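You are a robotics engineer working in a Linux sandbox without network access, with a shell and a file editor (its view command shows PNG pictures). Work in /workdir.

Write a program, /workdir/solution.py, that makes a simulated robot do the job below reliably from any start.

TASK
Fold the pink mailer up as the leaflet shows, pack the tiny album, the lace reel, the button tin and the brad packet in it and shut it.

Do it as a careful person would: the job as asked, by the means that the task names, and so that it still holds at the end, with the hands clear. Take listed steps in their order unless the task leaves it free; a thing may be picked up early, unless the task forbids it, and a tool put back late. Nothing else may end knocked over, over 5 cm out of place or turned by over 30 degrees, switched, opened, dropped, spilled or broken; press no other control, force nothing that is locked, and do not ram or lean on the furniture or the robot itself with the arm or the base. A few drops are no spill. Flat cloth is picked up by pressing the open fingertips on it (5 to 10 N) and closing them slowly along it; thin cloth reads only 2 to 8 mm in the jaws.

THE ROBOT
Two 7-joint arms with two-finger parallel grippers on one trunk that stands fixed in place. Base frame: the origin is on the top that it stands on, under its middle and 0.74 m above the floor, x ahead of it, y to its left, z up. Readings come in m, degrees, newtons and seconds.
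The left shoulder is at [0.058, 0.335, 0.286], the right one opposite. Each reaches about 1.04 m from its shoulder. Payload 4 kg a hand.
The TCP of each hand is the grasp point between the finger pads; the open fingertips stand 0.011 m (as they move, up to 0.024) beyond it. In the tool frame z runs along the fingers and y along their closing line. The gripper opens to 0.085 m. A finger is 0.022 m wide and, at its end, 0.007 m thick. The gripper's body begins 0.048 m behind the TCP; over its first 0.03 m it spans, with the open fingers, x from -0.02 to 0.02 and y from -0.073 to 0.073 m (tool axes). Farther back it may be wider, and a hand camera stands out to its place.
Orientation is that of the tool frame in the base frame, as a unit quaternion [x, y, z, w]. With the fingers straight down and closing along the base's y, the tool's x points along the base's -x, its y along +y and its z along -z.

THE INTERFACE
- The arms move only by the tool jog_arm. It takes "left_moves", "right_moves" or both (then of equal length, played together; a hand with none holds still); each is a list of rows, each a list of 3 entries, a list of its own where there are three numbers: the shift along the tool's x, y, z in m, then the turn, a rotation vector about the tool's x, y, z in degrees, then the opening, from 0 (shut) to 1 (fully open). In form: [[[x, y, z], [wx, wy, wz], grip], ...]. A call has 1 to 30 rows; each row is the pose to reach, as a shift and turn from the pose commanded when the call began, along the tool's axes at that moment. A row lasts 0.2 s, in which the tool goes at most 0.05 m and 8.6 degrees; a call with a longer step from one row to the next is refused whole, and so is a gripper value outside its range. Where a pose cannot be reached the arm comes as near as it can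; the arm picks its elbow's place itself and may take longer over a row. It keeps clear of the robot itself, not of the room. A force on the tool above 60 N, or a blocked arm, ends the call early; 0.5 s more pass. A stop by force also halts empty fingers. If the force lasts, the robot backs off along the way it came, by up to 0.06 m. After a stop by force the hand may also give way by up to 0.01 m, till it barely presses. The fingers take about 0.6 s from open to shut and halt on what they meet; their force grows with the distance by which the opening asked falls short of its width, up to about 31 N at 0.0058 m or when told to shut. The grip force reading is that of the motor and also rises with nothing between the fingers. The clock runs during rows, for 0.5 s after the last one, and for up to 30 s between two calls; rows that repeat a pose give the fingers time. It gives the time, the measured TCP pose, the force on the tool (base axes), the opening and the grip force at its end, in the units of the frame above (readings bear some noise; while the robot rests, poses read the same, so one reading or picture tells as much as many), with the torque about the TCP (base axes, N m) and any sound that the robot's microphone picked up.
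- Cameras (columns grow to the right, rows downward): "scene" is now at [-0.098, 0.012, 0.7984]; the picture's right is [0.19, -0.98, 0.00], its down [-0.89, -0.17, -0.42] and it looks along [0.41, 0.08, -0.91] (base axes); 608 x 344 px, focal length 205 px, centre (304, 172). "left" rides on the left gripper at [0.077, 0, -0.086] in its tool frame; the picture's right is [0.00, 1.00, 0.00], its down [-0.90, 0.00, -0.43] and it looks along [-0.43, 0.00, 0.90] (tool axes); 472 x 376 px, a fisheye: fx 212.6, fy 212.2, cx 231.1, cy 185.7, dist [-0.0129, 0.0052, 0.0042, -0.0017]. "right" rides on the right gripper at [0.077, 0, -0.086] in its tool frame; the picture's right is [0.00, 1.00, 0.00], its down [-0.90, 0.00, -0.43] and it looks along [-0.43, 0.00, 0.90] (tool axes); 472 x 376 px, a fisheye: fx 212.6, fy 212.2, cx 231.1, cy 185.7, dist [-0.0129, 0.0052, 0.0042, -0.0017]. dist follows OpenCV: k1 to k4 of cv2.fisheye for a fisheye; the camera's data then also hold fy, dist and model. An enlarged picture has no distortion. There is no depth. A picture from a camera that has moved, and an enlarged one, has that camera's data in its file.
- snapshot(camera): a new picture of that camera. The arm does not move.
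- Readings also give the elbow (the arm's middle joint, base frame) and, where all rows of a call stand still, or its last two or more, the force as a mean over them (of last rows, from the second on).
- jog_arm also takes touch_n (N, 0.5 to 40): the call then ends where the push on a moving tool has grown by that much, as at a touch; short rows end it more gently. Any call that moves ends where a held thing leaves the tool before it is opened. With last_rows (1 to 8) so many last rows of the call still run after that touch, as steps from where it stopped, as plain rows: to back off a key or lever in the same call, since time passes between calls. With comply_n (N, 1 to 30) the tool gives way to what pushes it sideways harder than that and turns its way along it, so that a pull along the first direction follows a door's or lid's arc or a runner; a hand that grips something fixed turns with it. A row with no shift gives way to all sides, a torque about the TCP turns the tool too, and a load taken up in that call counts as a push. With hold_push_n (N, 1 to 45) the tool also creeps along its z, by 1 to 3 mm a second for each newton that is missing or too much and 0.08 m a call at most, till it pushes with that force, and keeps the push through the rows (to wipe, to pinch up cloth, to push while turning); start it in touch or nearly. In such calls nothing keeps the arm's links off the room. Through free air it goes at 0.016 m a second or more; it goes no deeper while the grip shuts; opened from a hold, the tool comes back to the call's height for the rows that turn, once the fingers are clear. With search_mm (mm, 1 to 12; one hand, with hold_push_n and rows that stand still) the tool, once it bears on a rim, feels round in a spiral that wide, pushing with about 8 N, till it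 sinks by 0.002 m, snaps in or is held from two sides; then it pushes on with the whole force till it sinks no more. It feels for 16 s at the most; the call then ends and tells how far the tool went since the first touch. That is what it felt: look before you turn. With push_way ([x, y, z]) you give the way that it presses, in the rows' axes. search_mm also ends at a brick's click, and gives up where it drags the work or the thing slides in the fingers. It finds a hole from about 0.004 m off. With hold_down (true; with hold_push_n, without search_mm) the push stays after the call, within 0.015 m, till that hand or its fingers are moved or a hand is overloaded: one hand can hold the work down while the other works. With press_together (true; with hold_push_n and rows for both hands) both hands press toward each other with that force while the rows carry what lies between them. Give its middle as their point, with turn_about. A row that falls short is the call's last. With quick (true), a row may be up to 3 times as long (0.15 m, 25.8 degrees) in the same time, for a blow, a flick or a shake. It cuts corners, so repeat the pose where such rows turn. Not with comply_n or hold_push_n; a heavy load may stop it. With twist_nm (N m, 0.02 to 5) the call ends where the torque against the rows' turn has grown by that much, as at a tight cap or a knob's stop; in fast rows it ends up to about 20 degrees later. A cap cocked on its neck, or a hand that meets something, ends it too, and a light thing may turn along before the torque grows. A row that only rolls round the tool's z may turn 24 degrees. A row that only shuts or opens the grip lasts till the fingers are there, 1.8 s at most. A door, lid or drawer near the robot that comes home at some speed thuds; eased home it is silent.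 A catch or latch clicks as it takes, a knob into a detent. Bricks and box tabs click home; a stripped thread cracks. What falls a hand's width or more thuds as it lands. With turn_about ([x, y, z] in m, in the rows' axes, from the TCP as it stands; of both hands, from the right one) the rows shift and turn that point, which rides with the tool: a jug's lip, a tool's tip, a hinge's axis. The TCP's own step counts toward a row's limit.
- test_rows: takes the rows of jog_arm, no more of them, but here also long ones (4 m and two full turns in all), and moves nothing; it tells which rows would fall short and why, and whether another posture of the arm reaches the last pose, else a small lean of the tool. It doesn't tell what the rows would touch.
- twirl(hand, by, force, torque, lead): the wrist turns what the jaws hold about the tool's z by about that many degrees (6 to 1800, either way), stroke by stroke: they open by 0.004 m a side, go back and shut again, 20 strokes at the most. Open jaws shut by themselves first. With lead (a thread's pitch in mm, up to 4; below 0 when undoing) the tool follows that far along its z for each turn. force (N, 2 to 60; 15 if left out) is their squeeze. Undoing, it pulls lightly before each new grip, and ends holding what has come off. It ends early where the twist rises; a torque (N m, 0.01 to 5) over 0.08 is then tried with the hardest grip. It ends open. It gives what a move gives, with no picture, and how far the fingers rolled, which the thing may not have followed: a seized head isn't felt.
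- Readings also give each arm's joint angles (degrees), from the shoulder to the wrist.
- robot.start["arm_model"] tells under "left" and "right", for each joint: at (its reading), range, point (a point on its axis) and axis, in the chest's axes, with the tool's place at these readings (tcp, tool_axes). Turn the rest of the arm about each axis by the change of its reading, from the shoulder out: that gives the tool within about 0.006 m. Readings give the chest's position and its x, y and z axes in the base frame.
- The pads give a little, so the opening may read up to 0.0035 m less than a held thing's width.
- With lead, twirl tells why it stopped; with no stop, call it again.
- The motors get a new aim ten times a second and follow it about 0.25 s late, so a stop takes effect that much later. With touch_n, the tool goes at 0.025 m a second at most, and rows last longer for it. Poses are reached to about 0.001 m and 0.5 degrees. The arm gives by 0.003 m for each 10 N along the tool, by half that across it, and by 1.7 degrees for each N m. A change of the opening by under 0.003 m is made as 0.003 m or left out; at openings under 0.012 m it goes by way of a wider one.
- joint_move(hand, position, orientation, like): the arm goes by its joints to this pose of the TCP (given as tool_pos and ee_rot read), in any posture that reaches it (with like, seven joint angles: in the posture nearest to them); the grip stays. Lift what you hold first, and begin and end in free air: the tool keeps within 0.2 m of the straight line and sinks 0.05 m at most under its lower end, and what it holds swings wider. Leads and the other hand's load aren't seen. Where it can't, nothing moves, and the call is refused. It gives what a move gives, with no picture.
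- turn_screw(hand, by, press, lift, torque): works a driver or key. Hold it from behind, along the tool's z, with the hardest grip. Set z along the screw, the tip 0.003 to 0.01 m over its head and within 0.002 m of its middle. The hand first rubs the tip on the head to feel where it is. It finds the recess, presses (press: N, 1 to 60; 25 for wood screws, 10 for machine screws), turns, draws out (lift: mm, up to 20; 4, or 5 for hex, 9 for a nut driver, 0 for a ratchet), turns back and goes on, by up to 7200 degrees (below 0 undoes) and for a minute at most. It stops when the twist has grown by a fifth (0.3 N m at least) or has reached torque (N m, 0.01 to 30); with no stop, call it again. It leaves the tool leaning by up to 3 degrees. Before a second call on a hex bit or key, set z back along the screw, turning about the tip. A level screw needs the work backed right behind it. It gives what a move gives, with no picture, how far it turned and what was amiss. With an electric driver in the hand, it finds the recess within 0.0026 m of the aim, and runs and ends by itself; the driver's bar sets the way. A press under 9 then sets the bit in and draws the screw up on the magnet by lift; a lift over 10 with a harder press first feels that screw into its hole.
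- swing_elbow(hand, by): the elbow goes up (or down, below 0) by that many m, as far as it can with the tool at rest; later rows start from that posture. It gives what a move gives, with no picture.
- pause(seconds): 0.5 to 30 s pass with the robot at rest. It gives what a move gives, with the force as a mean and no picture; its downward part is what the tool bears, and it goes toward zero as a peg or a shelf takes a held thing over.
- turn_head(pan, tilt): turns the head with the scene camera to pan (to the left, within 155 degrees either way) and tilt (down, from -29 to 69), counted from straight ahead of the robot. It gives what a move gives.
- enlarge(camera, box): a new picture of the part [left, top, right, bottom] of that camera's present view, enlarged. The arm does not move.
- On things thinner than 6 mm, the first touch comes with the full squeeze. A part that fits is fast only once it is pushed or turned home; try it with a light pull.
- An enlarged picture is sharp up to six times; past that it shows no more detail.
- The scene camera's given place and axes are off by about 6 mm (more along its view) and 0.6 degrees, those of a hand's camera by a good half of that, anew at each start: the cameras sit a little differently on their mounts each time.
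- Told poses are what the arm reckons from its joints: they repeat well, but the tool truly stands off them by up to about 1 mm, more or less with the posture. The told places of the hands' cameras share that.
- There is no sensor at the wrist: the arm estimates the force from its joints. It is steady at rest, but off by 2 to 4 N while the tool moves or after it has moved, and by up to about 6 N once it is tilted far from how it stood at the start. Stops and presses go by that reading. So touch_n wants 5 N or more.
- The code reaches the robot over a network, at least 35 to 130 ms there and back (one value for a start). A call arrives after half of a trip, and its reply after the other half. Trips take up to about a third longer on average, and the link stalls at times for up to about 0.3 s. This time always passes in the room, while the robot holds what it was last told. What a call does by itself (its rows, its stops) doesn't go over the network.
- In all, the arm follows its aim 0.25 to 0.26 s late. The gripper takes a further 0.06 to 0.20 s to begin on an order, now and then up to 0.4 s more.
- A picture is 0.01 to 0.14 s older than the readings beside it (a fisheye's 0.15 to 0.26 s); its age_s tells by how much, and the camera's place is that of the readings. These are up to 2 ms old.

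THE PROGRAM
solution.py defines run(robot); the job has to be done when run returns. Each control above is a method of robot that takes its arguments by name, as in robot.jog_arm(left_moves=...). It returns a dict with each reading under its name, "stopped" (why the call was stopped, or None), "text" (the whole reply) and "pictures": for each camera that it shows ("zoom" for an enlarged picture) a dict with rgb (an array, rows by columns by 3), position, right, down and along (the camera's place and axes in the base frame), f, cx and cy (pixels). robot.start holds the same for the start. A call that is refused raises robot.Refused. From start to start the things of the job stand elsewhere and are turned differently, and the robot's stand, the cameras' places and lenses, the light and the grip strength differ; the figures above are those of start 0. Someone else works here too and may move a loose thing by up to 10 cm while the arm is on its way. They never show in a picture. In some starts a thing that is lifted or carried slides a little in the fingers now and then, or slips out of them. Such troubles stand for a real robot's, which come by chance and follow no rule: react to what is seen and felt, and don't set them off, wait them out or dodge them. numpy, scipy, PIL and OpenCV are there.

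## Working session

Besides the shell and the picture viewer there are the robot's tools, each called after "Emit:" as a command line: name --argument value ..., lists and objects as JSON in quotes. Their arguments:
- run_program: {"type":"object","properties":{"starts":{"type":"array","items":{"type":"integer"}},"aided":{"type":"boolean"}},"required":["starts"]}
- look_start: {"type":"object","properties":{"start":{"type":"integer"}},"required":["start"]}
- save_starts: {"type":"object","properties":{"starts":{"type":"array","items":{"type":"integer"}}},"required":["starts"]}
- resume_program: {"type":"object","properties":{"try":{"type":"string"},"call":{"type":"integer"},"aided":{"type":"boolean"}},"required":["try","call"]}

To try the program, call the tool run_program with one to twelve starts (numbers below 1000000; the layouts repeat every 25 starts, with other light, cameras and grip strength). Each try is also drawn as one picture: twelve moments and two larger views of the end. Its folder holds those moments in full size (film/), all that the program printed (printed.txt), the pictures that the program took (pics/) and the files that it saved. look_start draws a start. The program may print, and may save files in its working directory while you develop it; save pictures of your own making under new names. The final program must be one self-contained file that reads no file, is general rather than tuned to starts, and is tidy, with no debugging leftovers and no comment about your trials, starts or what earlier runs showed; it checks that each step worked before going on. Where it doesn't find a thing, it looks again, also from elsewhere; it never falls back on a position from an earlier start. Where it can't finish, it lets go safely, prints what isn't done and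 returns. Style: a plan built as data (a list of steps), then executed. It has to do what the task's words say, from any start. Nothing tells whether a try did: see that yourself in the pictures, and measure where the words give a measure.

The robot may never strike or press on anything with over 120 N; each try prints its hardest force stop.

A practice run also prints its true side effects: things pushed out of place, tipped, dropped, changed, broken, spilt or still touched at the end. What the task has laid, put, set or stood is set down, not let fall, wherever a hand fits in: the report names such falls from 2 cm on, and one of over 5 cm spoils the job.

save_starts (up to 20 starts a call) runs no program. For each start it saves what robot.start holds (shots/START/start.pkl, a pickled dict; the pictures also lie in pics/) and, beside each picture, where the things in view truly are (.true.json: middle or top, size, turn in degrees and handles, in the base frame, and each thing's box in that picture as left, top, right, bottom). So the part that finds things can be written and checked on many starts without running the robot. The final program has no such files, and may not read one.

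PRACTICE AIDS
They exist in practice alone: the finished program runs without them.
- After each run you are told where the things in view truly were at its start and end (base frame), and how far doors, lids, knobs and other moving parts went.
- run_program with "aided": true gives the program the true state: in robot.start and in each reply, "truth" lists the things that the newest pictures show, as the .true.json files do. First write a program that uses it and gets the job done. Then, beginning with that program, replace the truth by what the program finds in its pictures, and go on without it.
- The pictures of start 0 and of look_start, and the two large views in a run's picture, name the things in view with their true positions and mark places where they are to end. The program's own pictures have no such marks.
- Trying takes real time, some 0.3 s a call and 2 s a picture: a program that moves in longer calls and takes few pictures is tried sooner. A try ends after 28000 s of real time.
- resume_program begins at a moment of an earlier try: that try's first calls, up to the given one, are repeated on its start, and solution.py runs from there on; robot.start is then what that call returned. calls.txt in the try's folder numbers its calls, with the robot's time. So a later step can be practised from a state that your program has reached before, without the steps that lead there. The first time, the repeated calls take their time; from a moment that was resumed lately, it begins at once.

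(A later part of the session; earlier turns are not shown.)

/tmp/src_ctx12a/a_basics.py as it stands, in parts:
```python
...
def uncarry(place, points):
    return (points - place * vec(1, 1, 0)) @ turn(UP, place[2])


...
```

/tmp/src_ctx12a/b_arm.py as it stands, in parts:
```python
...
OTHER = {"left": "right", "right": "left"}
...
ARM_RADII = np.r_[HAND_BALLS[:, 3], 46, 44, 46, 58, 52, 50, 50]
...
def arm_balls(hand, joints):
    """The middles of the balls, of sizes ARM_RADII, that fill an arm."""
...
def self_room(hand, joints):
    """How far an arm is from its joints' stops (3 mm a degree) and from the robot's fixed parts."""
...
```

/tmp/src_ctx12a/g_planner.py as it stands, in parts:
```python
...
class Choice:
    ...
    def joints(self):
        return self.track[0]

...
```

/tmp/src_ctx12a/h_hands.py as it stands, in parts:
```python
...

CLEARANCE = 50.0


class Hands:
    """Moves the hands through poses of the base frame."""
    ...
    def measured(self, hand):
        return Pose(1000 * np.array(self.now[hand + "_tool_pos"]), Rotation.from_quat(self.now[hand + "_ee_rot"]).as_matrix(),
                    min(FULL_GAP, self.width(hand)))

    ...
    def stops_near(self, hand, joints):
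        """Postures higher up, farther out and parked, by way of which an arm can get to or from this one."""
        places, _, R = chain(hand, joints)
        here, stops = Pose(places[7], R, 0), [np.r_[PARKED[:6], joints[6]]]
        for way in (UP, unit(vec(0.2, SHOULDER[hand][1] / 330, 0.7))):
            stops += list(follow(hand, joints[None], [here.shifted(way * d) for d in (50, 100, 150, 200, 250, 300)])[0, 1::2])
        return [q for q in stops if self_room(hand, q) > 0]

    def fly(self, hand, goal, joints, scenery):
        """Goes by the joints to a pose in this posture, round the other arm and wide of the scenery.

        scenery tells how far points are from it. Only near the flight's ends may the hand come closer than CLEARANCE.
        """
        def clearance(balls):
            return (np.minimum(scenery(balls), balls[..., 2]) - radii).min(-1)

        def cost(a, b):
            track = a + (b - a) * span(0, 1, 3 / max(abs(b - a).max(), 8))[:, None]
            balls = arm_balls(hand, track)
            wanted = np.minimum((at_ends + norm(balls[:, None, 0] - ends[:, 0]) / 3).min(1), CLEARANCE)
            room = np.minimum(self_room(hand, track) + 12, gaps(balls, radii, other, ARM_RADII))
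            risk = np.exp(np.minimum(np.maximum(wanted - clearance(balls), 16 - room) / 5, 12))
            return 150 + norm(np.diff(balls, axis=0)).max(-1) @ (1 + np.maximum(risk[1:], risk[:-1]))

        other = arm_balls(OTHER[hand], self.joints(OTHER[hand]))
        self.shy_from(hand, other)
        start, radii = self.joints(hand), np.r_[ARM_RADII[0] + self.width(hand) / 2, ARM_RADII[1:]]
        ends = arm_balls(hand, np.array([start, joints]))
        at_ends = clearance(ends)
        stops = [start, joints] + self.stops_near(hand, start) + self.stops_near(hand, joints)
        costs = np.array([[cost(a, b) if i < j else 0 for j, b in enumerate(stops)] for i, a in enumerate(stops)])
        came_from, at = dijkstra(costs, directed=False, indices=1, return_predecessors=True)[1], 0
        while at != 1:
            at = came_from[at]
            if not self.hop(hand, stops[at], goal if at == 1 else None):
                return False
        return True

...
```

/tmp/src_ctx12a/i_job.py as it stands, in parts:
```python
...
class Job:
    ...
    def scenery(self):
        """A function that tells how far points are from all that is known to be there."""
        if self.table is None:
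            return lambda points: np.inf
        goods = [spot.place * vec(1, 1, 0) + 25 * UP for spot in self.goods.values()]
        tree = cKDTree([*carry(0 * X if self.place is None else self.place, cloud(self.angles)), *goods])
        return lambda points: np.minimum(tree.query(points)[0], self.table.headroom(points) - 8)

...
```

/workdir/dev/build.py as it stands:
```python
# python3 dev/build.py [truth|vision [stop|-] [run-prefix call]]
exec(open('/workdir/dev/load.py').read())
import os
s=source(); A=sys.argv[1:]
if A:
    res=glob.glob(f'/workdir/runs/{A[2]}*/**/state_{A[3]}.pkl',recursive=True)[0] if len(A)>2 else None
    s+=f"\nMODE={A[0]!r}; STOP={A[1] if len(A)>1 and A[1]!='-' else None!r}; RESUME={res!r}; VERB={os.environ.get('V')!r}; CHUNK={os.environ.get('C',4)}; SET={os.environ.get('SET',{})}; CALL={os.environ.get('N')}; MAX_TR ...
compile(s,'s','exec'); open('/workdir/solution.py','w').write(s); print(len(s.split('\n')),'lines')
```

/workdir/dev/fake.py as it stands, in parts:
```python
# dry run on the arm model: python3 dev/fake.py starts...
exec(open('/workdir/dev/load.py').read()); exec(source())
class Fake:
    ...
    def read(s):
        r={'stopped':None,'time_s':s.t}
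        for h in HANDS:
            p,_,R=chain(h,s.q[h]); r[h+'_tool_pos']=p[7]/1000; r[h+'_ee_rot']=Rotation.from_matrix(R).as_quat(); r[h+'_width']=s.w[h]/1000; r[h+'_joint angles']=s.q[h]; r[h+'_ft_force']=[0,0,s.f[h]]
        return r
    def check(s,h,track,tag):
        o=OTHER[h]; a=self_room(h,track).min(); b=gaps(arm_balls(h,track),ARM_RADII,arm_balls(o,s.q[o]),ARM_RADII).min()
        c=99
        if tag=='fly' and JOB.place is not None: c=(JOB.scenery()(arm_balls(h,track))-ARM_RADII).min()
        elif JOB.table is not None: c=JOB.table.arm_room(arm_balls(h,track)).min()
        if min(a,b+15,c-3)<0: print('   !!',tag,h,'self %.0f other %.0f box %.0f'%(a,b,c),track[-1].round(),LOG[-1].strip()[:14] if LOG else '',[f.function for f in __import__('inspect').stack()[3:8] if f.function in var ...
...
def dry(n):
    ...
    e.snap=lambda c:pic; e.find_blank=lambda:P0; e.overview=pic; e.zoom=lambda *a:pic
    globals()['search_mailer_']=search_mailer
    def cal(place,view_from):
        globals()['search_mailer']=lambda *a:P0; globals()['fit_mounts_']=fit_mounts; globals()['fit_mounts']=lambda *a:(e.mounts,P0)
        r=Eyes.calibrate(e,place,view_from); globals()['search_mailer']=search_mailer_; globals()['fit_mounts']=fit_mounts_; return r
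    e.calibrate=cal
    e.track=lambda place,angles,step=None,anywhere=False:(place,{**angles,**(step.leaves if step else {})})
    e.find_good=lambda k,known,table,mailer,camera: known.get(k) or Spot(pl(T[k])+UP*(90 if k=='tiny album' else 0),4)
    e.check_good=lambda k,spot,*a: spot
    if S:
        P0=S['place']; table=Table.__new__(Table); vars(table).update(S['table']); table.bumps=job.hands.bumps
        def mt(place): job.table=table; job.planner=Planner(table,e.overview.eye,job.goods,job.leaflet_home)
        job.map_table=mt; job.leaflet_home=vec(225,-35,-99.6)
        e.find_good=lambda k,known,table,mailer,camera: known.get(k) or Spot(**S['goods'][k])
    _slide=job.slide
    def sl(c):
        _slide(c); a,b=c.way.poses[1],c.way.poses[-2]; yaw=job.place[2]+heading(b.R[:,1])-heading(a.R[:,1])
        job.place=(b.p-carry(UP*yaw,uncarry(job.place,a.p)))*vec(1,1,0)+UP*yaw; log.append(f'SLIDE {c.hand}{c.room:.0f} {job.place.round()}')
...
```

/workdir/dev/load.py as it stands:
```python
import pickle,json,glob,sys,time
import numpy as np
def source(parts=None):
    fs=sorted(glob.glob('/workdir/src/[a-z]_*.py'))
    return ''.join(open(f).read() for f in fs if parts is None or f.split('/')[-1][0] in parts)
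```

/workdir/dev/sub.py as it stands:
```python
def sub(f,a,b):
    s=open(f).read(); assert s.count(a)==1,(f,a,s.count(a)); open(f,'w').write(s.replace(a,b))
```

View /workdir/runs/111_start223/film.png

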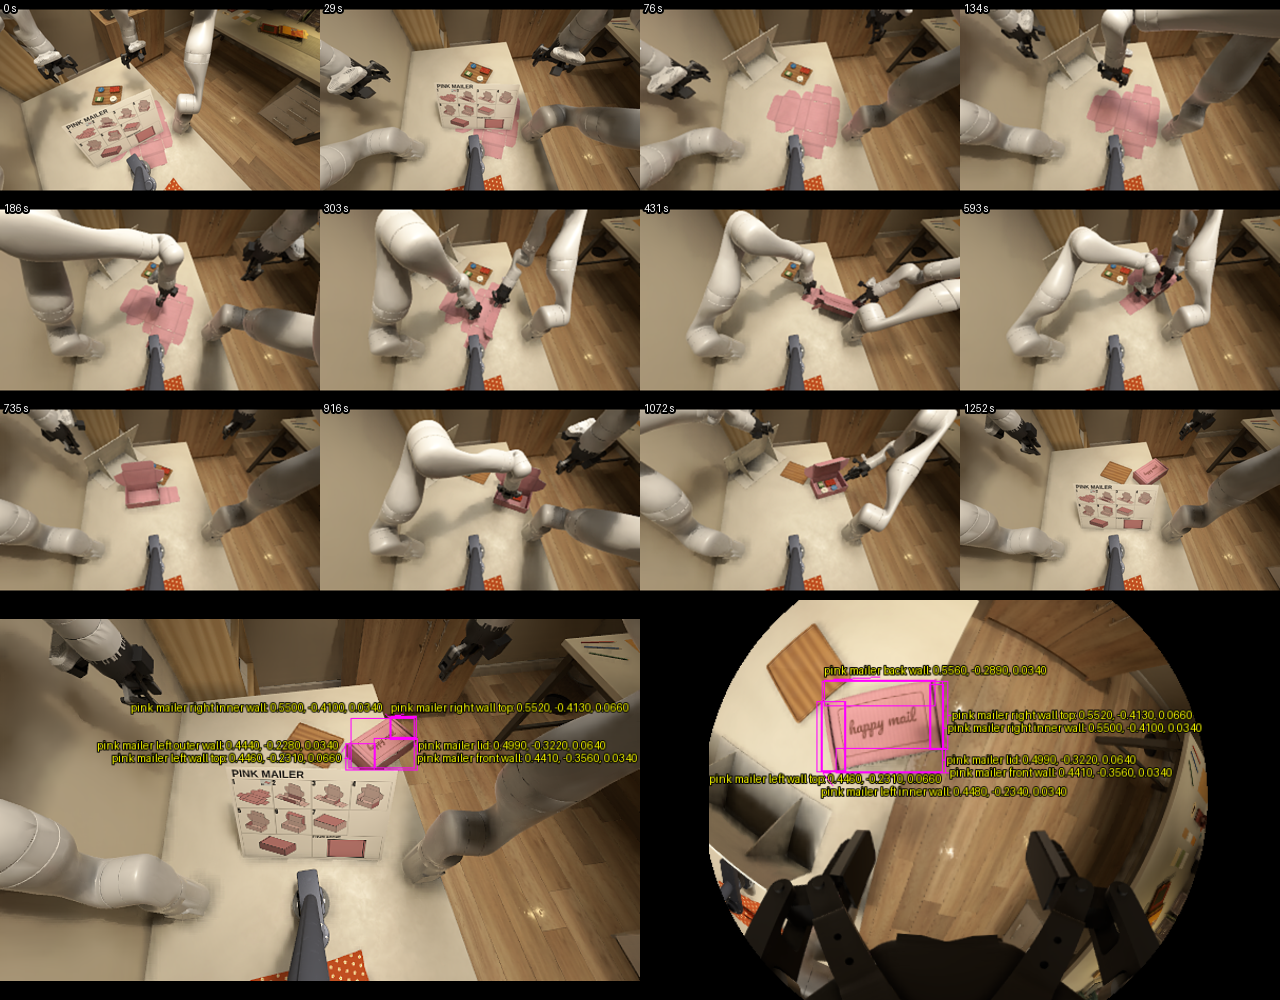

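```bash
cd /workdir; python3 - <<'E'
s=open('dev/fake.py').read()
s=s.replace("    e.check_good=lambda k,spot,*a: spot\n","    e.check_good=lambda k,spot,*a: spot; e.lid_from_side=lambda h,p,a:a['lid']\n")
s=s.replace("if tag=='fly' and JOB.place is not None: c=(JOB.scenery()(arm_balls(h,track))-ARM_RADII).min()","if tag=='fly' and JOB.place is not None: C=JOB.scenery()(arm_balls(h,track))-ARM_RADII; c=C.min(); i,j=np.unravel_index(C.argmin(),C.shape); tag+=f'@{i}b{j}{uncarry(JOB.place,arm_balls(h,track)[i,j]).round().astype(int).tolist()}'.replace(' ','')")
open('dev/fake.py','w').write(s)
E
export OMP_NUM_THREADS=1 OPENBLAS_NUM_THREADS=1; (python3 dev/fake.py 0 10 110_ | grep -E '!!|FAIL' > /tmp/a.txt &) ; python3 dev/fake.py 15 22 17 | grep -E '!!|FAIL'; sleep 20; cat /tmp/a.txt
```

```text
   !! fly@15b2[-101,55,199] left self 65 other 107 box -2 [  55.   59.   -0.   46.   -5.   66. -153.] frfei:R43 ['fly', 'fly']
   !! fly@20b3[98,50,199] right self 42 other 266 box 1 [ 41.  21.  41. 131. -39.  40. -60.] flbei:L27 ['fly', 'fly']
   !! fly@15b2[-99,55,200] left self 47 other 44 box -3 [  70.   63.   16.   37.  -18.   71. -159.] frbei:R35 ['fly', 'fly']
   !! fly@16b2[-99,49,196] left self 61 other 428 box 3 [ 50.  24.  36. 125. -39.  40. -75.] frbei:R38 ['fly', 'fly']
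   !! fly@16b3[100,49,195] right self 68 other 266 box 2 [-10.  22.   0. 122. -16.  39. -67.] flbei:L48 ['fly', 'fly']
   !! fly@16b3[100,49,194] right self 57 other 266 box 2 [-26.  19.   0. 126. -14.  40. -53.] flbei:L43 ['fly', 'fly']
   !! fly@15b2[-99,55,200] left self 30 other 53 box -3 [  65.   63.   -0.   37.   -3.   70. -165.] frfei:R26 ['fly', 'fly']
   !! fly@9b1[-435,266,273] left self 42 other 283 box -24 [-11.  31. -57. 131.  63.  -6.  71.] rlsi:L30 ['fly']
```

```bash
cd /workdir; sed -e "s/^for n in sys.argv.*//" dev/fake.py > /tmp/fk.py; cat >> /tmp/fk.py <<'E'
_fly=Hands.fly
def fly(self,hand,goal,joints,scenery):
    if LOG and LOG[-1].startswith('rlsi'):
        print('FLY',hand,self.joints(hand).round(),self.measured(hand).p.round(),'->',np.round(joints),goal.p.round(),JOB.place.round())
        for q in [self.joints(hand),joints]+self.stops_near(hand,self.joints(hand))+self.stops_near(hand,joints):
            b=arm_balls(hand,q); print('   ',q.round(),b[0].round(),(scenery(b)-ARM_RADII).min().round())
    return _fly(self,hand,goal,joints,scenery)
Hands.fly=fly
LOG=[]
dry('110_')
E
python3 /tmp/fk.py | cut -c1-200 | head -70
```

```text
FLY right [ -1.  13.   9. 131.  -3.  36. -69.] [ 339. -369.  133.] -> [-40.  27. -32. 118.   7.  43. -75.] [ 400. -380.  120.] [ 398. -323.  -80.]
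    [ -1.  13.   9. 131.  -3.  36. -69.] [ 339. -369.  125.] 48.0
    [-40.  27. -32. 118.   7.  43. -75.] [ 400. -378.  112.] 13.0
    [-15.   0.   0.  95.   0.  70. -69.] [ 442. -432.  373.] 124.0
    [  1.   2.   9. 120.  -0.  58. -72.] [ 339. -369.  225.] 80.0
    [  1.  -4.   9. 105.   1.  78. -73.] [ 339. -369.  325.] 141.0
    [  2.  -4.   8.  87.   1.  97. -73.] [ 339. -369.  425.] 209.0
    [-11.  11.  13. 119.  -3.  50. -55.] [ 355. -450.  182.] 76.0
    [-20.  13.  16. 104.  -4.  63. -43.] [ 371. -530.  238.] 138.0
    [-27.  18.  18.  86.  -6.  76. -34.] [ 387. -611.  295.] 218.0
    [-15.   0.   0.  95.   0.  70. -75.] [ 442. -432.  373.] 124.0
    [-45.  16. -37. 109.   0.  61. -71.] [ 400. -378.  212.] 21.0
    [-48.  10. -37.  96.  -3.  79. -69.] [ 400. -378.  312.] 89.0
    [-48.   8. -38.  79.  -4.  97. -71.] [ 400. -378.  412.] 165.0
    [-50.  25. -33. 106.   6.  58. -64.] [ 416. -459.  168.] 44.0
    [-56.  28. -32.  89.   6.  73. -56.] [ 432. -540.  225.] 109.0
    [-57.  33. -31.  69.   9.  88. -51.] [ 448. -621.  281.] 196.0
FLY left [ 5. -0. -0. 95.  0. 70. 93.] [451. 296. 381.] -> [ 14.  40. -23. 135.  42. -29.  99.] [352. -39.  87.] [ 398. -323.  -80.]
    [ 5. -0. -0. 95.  0. 70. 93.] [453. 296. 373.] 58.0
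    [ 14.  40. -23. 135.  42. -29.  99.] [353. -45.  81.] 58.0
    [-15.   0.   0.  95.   0.  70.  93.] [442. 432. 373.] -42.0
    [ 5.  1.  0. 76. -0. 88. 93.] [453. 296. 473.] 58.0
    [  5.   7.   0.  49.  -0. 109.  93.] [453. 296. 573.] 62.0
    [ -3.   3.   7.  82.  -4.  81. 108.] [470. 376. 430.] 3.0
    [-12.  10.  13.  64.  -9.  94. 120.] [486. 457. 486.] -78.0
    [-24.  22.  16.  35. -17. 112. 128.] [502. 538. 543.] -159.0
    [-15.   0.   0.  95.   0.  70.  99.] [442. 432. 373.] -43.0
    [-11.  31. -57. 131.  63.  -6.  71.] [353. -45. 182.] 15.0
    [ -31.   43. -100.  122.   56.   29.   74.] [353. -45. 281.] -91.0
    [ -34.   43. -115.  109.   44.   47.   81.] [353. -45. 381.] -103.0
    [-18.  34. -45. 136.  76. -17.  75.] [369.  36. 138.] -16.0
    [-39.  23. -48. 132. 124. -32.  34.] [385. 117. 194.] -48.0
    [-51.  16. -42. 122. 136. -55.  29.] [401. 198. 251.] -33.0
   !! fly@9b1[-435,266,273] left self 42 other 283 box -24 [-11.  31. -57. 131.  63.  -6.  71.] rlsi:L30 ['fly']
FLY left [77. 50.  1. 69. 40. 64. 75.] [ 380. -220.  149.] -> [ 5.  0.  0. 95.  0. 70. 75.] [451. 296. 381.] [ 398. -323.  -80.]
    [77. 50.  1. 69. 40. 64. 75.] [ 385. -219.  142.] 53.0
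    [ 5.  0.  0. 95.  0. 70. 75.] [453. 296. 373.] 58.0
    [-15.   0.   0.  95.   0.  70.  75.] [442. 432. 373.] -38.0
    [76. 45. -0. 61. 38. 75. 83.] [ 385. -219.  242.] 60.0
    [76. 42. -1. 47. 36. 88. 93.] [ 385. -219.  342.] 105.0
    [74. 37.  2. 84. 41. 60. 77.] [ 401. -138.  199.] 52.0
    [69. 25.  2. 94. 41. 59. 82.] [417. -57. 256.] 116.0
    [ 63.  14.   3. 100.  39.  59.  92.] [433.  24. 312.] 92.0
    [-15.   0.   0.  95.   0.  70.  75.] [442. 432. 373.] -38.0
    [ 5.  1.  0. 76. -0. 88. 75.] [453. 296. 473.] 58.0
    [  5.   7.   0.  49.  -0. 109.  75.] [453. 296. 573.] 62.0
    [-3.  3.  7. 82. -4. 81. 90.] [470. 376. 430.] 4.0
    [-12.  10.  13.  64.  -9.  94. 102.] [486. 457. 486.] -77.0
    [-24.  22.  16.  35. -17. 112. 110.] [502. 538. 543.] -158.0
23 [192, -170, -22] edge 391 cpu 12+40 sim 768 flights 164 SLIDE left99 [ 239. -162.  -20.] hfwu:R14 ffw:R57 
  DRAG l-1/0 a24 room 5 -> [299, -303, -110] lbw:R44 
  DRAG l-1/0 a23 room 25 -> [258, -322, -120] fbw:R19 
  DRAG l1/-22 a31 room 16 -> [398, -323, -80] flbei:L48 flfei:L39 frbei:R48 
  DRAG r1/0 a27 room 25 -> [458, -323, -60] frfei:R43 hliwu:L122 
  DRAG r1/0 a27 room 25 -> [398, -323, -80] rlsi:L30 
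  DRAG r-1/0 a19 room 20 -> [360, 37, -90] hriwu:R40 rrsi:R24 
  DRAG l-1/0 a63 room 35 -> [299, -283, -120] album:L31/115 reel:L74/132 tin:L14/25 packet:L100/119 bt:R51 flwi:L26 
  DRAG r-1/22 a56 room 27 -> [478, -323, -100] frwi:R30 sl:R29
```

```bash
cd /workdir/src; python3 - <<'E'
exec(open('/workdir/dev/sub.py').read())
sub('h_hands.py','''        other = arm_balls(OTHER[hand], self.joints(OTHER[hand]))
        self.shy_from''','''        def routes(stops):
            costs = np.array([[cost(a, b) if i < j else 0 for j, b in enumerate(stops)] for i, a in enumerate(stops)])
            return dijkstra(costs, directed=False, indices=1, return_predecessors=True)

        other = arm_balls(OTHER[hand], self.joints(OTHER[hand]))
        self.shy_from''')
sub('h_hands.py','''        costs = np.array([[cost(a, b) if i < j else 0 for j, b in enumerate(stops)] for i, a in enumerate(stops)])
        came_from, at = dijkstra(costs, directed=False, indices=1, return_predecessors=True)[1], 0
        while''','''        spent, came_from = routes(stops)
        if spent[0] > RISKY:
            detours = np.linspace(start, joints, 300) + np.random.default_rng(0).normal(0, 16, (300, 7))
            stops += sorted(detours[self_room(hand, detours) > 20], key=lambda q: cost(start, q) + cost(q, joints))[:8]
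            spent, came_from = routes(stops)
        at = 0
        while''')
sub('h_hands.py','CLEARANCE = 50.0\n','CLEARANCE = 50.0\nRISKY = 6000.0      # a flight that costs more is worth a wider search for detours\n')
E
cd ..; sed -e "s/^for n in sys.argv.*//" dev/fake.py > /tmp/fk.py; cat >> /tmp/fk.py <<'E'
_dj=dijkstra; SP=[]
def dijkstra(c,**k):
    r=_dj(c,**k)
    if isinstance(c,np.ndarray): SP.append((len(c),r[0][0],time.time()))
    return r
for n in sys.argv[1:]:
    SP.clear(); dry(n)
    print('   RR',[ (round(a[1]),round(b[1]),round(b[2]-a[2],1)) for a,b in zip(SP,SP[1:]) if a[1]>RISKY and b[0]==a[0]+8], len(SP), np.percentile([s[1] for s in SP],[50,80]).round())
E
export OMP_NUM_THREADS=1 OPENBLAS_NUM_THREADS=1; (python3 /tmp/fk.py 0 10 110_ | grep -E '!!|FAIL|RR|cpu' | cut -c1-600 > /tmp/a.txt &) ; python3 /tmp/fk.py 15 22 17 | grep -E '!!|FAIL|RR|cpu' | cut -c1-600; sleep 25; cat /tmp/a.txt
```

```text
15 [322, -129, 98] edge 541 cpu 31+27 sim 639 flights 116 hfwu:L26 ffw:R41 
   RR [(9155, 635, 0.6), (6648, 742, 0.6), (6748, 1038, 0.7), (33406, 1290, 0.6), (11477, 1246, 0.6), (54230, 1302, 1.2), (238409, 1243, 0.6)] 74 [ 941. 1690.]
22 [245, -171, 112] edge 442 cpu 22+31 sim 681 flights 121 hfwu:R9 ffw:R51 
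   RR [(11385, 634, 0.6), (35125, 1446, 1.3), (10202, 1487, 1.4)] 75 [ 838. 1410.]
17 [257, -251, 97] edge 441 cpu 23+32 sim 711 flights 142 hfwu:R9 ffw:R69 
   RR [(12118, 903, 1.6), (6579, 800, 1.0), (9352, 1045, 1.1)] 78 [ 994. 1581.]
0 [312, -195, 128] edge 492 cpu 26+27 sim 657 flights 118 hfwu:L9 ffw:L81 
   RR [(10263, 671, 0.6), (7680, 688, 0.6), (10488, 1370, 1.2), (6621, 1181, 0.7), (11372, 1238, 0.6), (6160, 1284, 0.6)] 74 [ 839. 1695.]
10 [200, -165, -176] edge 441 cpu 22+35 sim 686 flights 123 hfwu:L26 ffw:R15 
   RR [(10462, 662, 0.6), (7850, 777, 0.6), (7396, 1302, 0.6), (35794, 1418, 0.6)] 80 [ 863. 1381.]
23 [192, -170, -22] edge 391 cpu 12+46 sim 756 flights 157 SLIDE left99 [ 239. -162.  -20.] hfwu:R14 ffw:R57 
   RR [(6209, 1243, 0.8), (43929, 1261, 0.7), (24252515, 1191, 1.0), (9310, 1188, 1.2), (402397, 1273, 0.8), (6339, 645, 0.5)] 87 [1107. 1458.]
```

```bash
cd /workdir; sed -i 's/^RISKY = 6000.0 /RISKY = 3000.0 /' src/h_hands.py; ls runs | wc -l; grep -h -E "not in the fingers|has been moved|did not take|is lost|did not get|Stopped|False" runs/1[01][0-9]_*/printed.txt runs/9[0-9]_*/printed.txt | sed -E 's/^#[0-9]+ t=[0-9]+ //' | cut -c1-90 | sort | uniq -c | sort -rn | head -40; grep -l "folded, packed" runs/*/printed.txt | wc -l; du -sh runs; df -h /workdir | tail -1
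```

```text
138
      5 pack the button tin: the button tin has been moved
      3 pack the button tin False [122.5 244.8] -69
      3 pack the button tin False [-371.8  -17.9] 18
      2 pack the lace reel: the lace reel is not in the fingers
      1 pack the tiny album False [ 40.2 132.2] 31
      1 pack the lace reel False [-291.6   66.2] -55
      1 pack the button tin: the button tin is not in the fingers
      1 pack the button tin False [ -48.5 -151.1] -3
      1 Stopped: the tiny album is not to be seen.
      1 Stopped: the button tin is not to be seen.
      1 Stopped: could not shut the lid.
      1 Stopped: could not pack the button tin.
25
5.2G	runs
/dev/vda        252G  6.9G   75G   9% /grep: runs/9[0-9]_*/printed.txt: No such file or directory
```

```bash
cd /workdir; grep -n -E "^ *3(1[0-9]|2[0-9]|3[0-9])[ :.]" runs/111_start264/calls.txt | cut -c1-220 | head -34; grep -l -E "not in the fingers|album False" runs/1[01][0-9]_*/printed.txt
```

```text
310:310 732.2 s enlarge
311:311 739.9 s joint_move
312:312 742.0 s joint_move
313:313 743.0 s jog_arm
314:314 743.1 s snapshot
315:315 744.3 s jog_arm
316:316 746.1 s jog_arm
317:317 747.2 s jog_arm
318:318 749.5 s jog_arm
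319:319 750.4 s jog_arm
320:320 752.6 s joint_move
321:321 756.4 s joint_move
322:322 756.5 s enlarge
323:323 756.6 s enlarge
324:324 760.5 s joint_move
325:325 762.9 s joint_move
326:326 763.0 s snapshot
327:327 764.1 s jog_arm
328:328 765.9 s jog_arm
329:329 767.4 s jog_arm
330:330 768.8 s jog_arm
331:331 770.5 s joint_move
332:332 773.6 s joint_move
333:333 773.6 s enlarge
334:334 774.6 s jog_arm
335:335 775.8 s jog_arm
336:336 778.0 s jog_arm
337:337 779.0 s jog_arm
338:338 780.9 s jog_arm
339:339 782.4 s jog_arm
runs/104_start257/printed.txt
runs/104_start268/printed.txt
runs/105_start268/printed.txt
runs/111_start264/printed.txt
```

```bash
cd /workdir; python3 dev/build.py vision
```

```text
2378 lines
```

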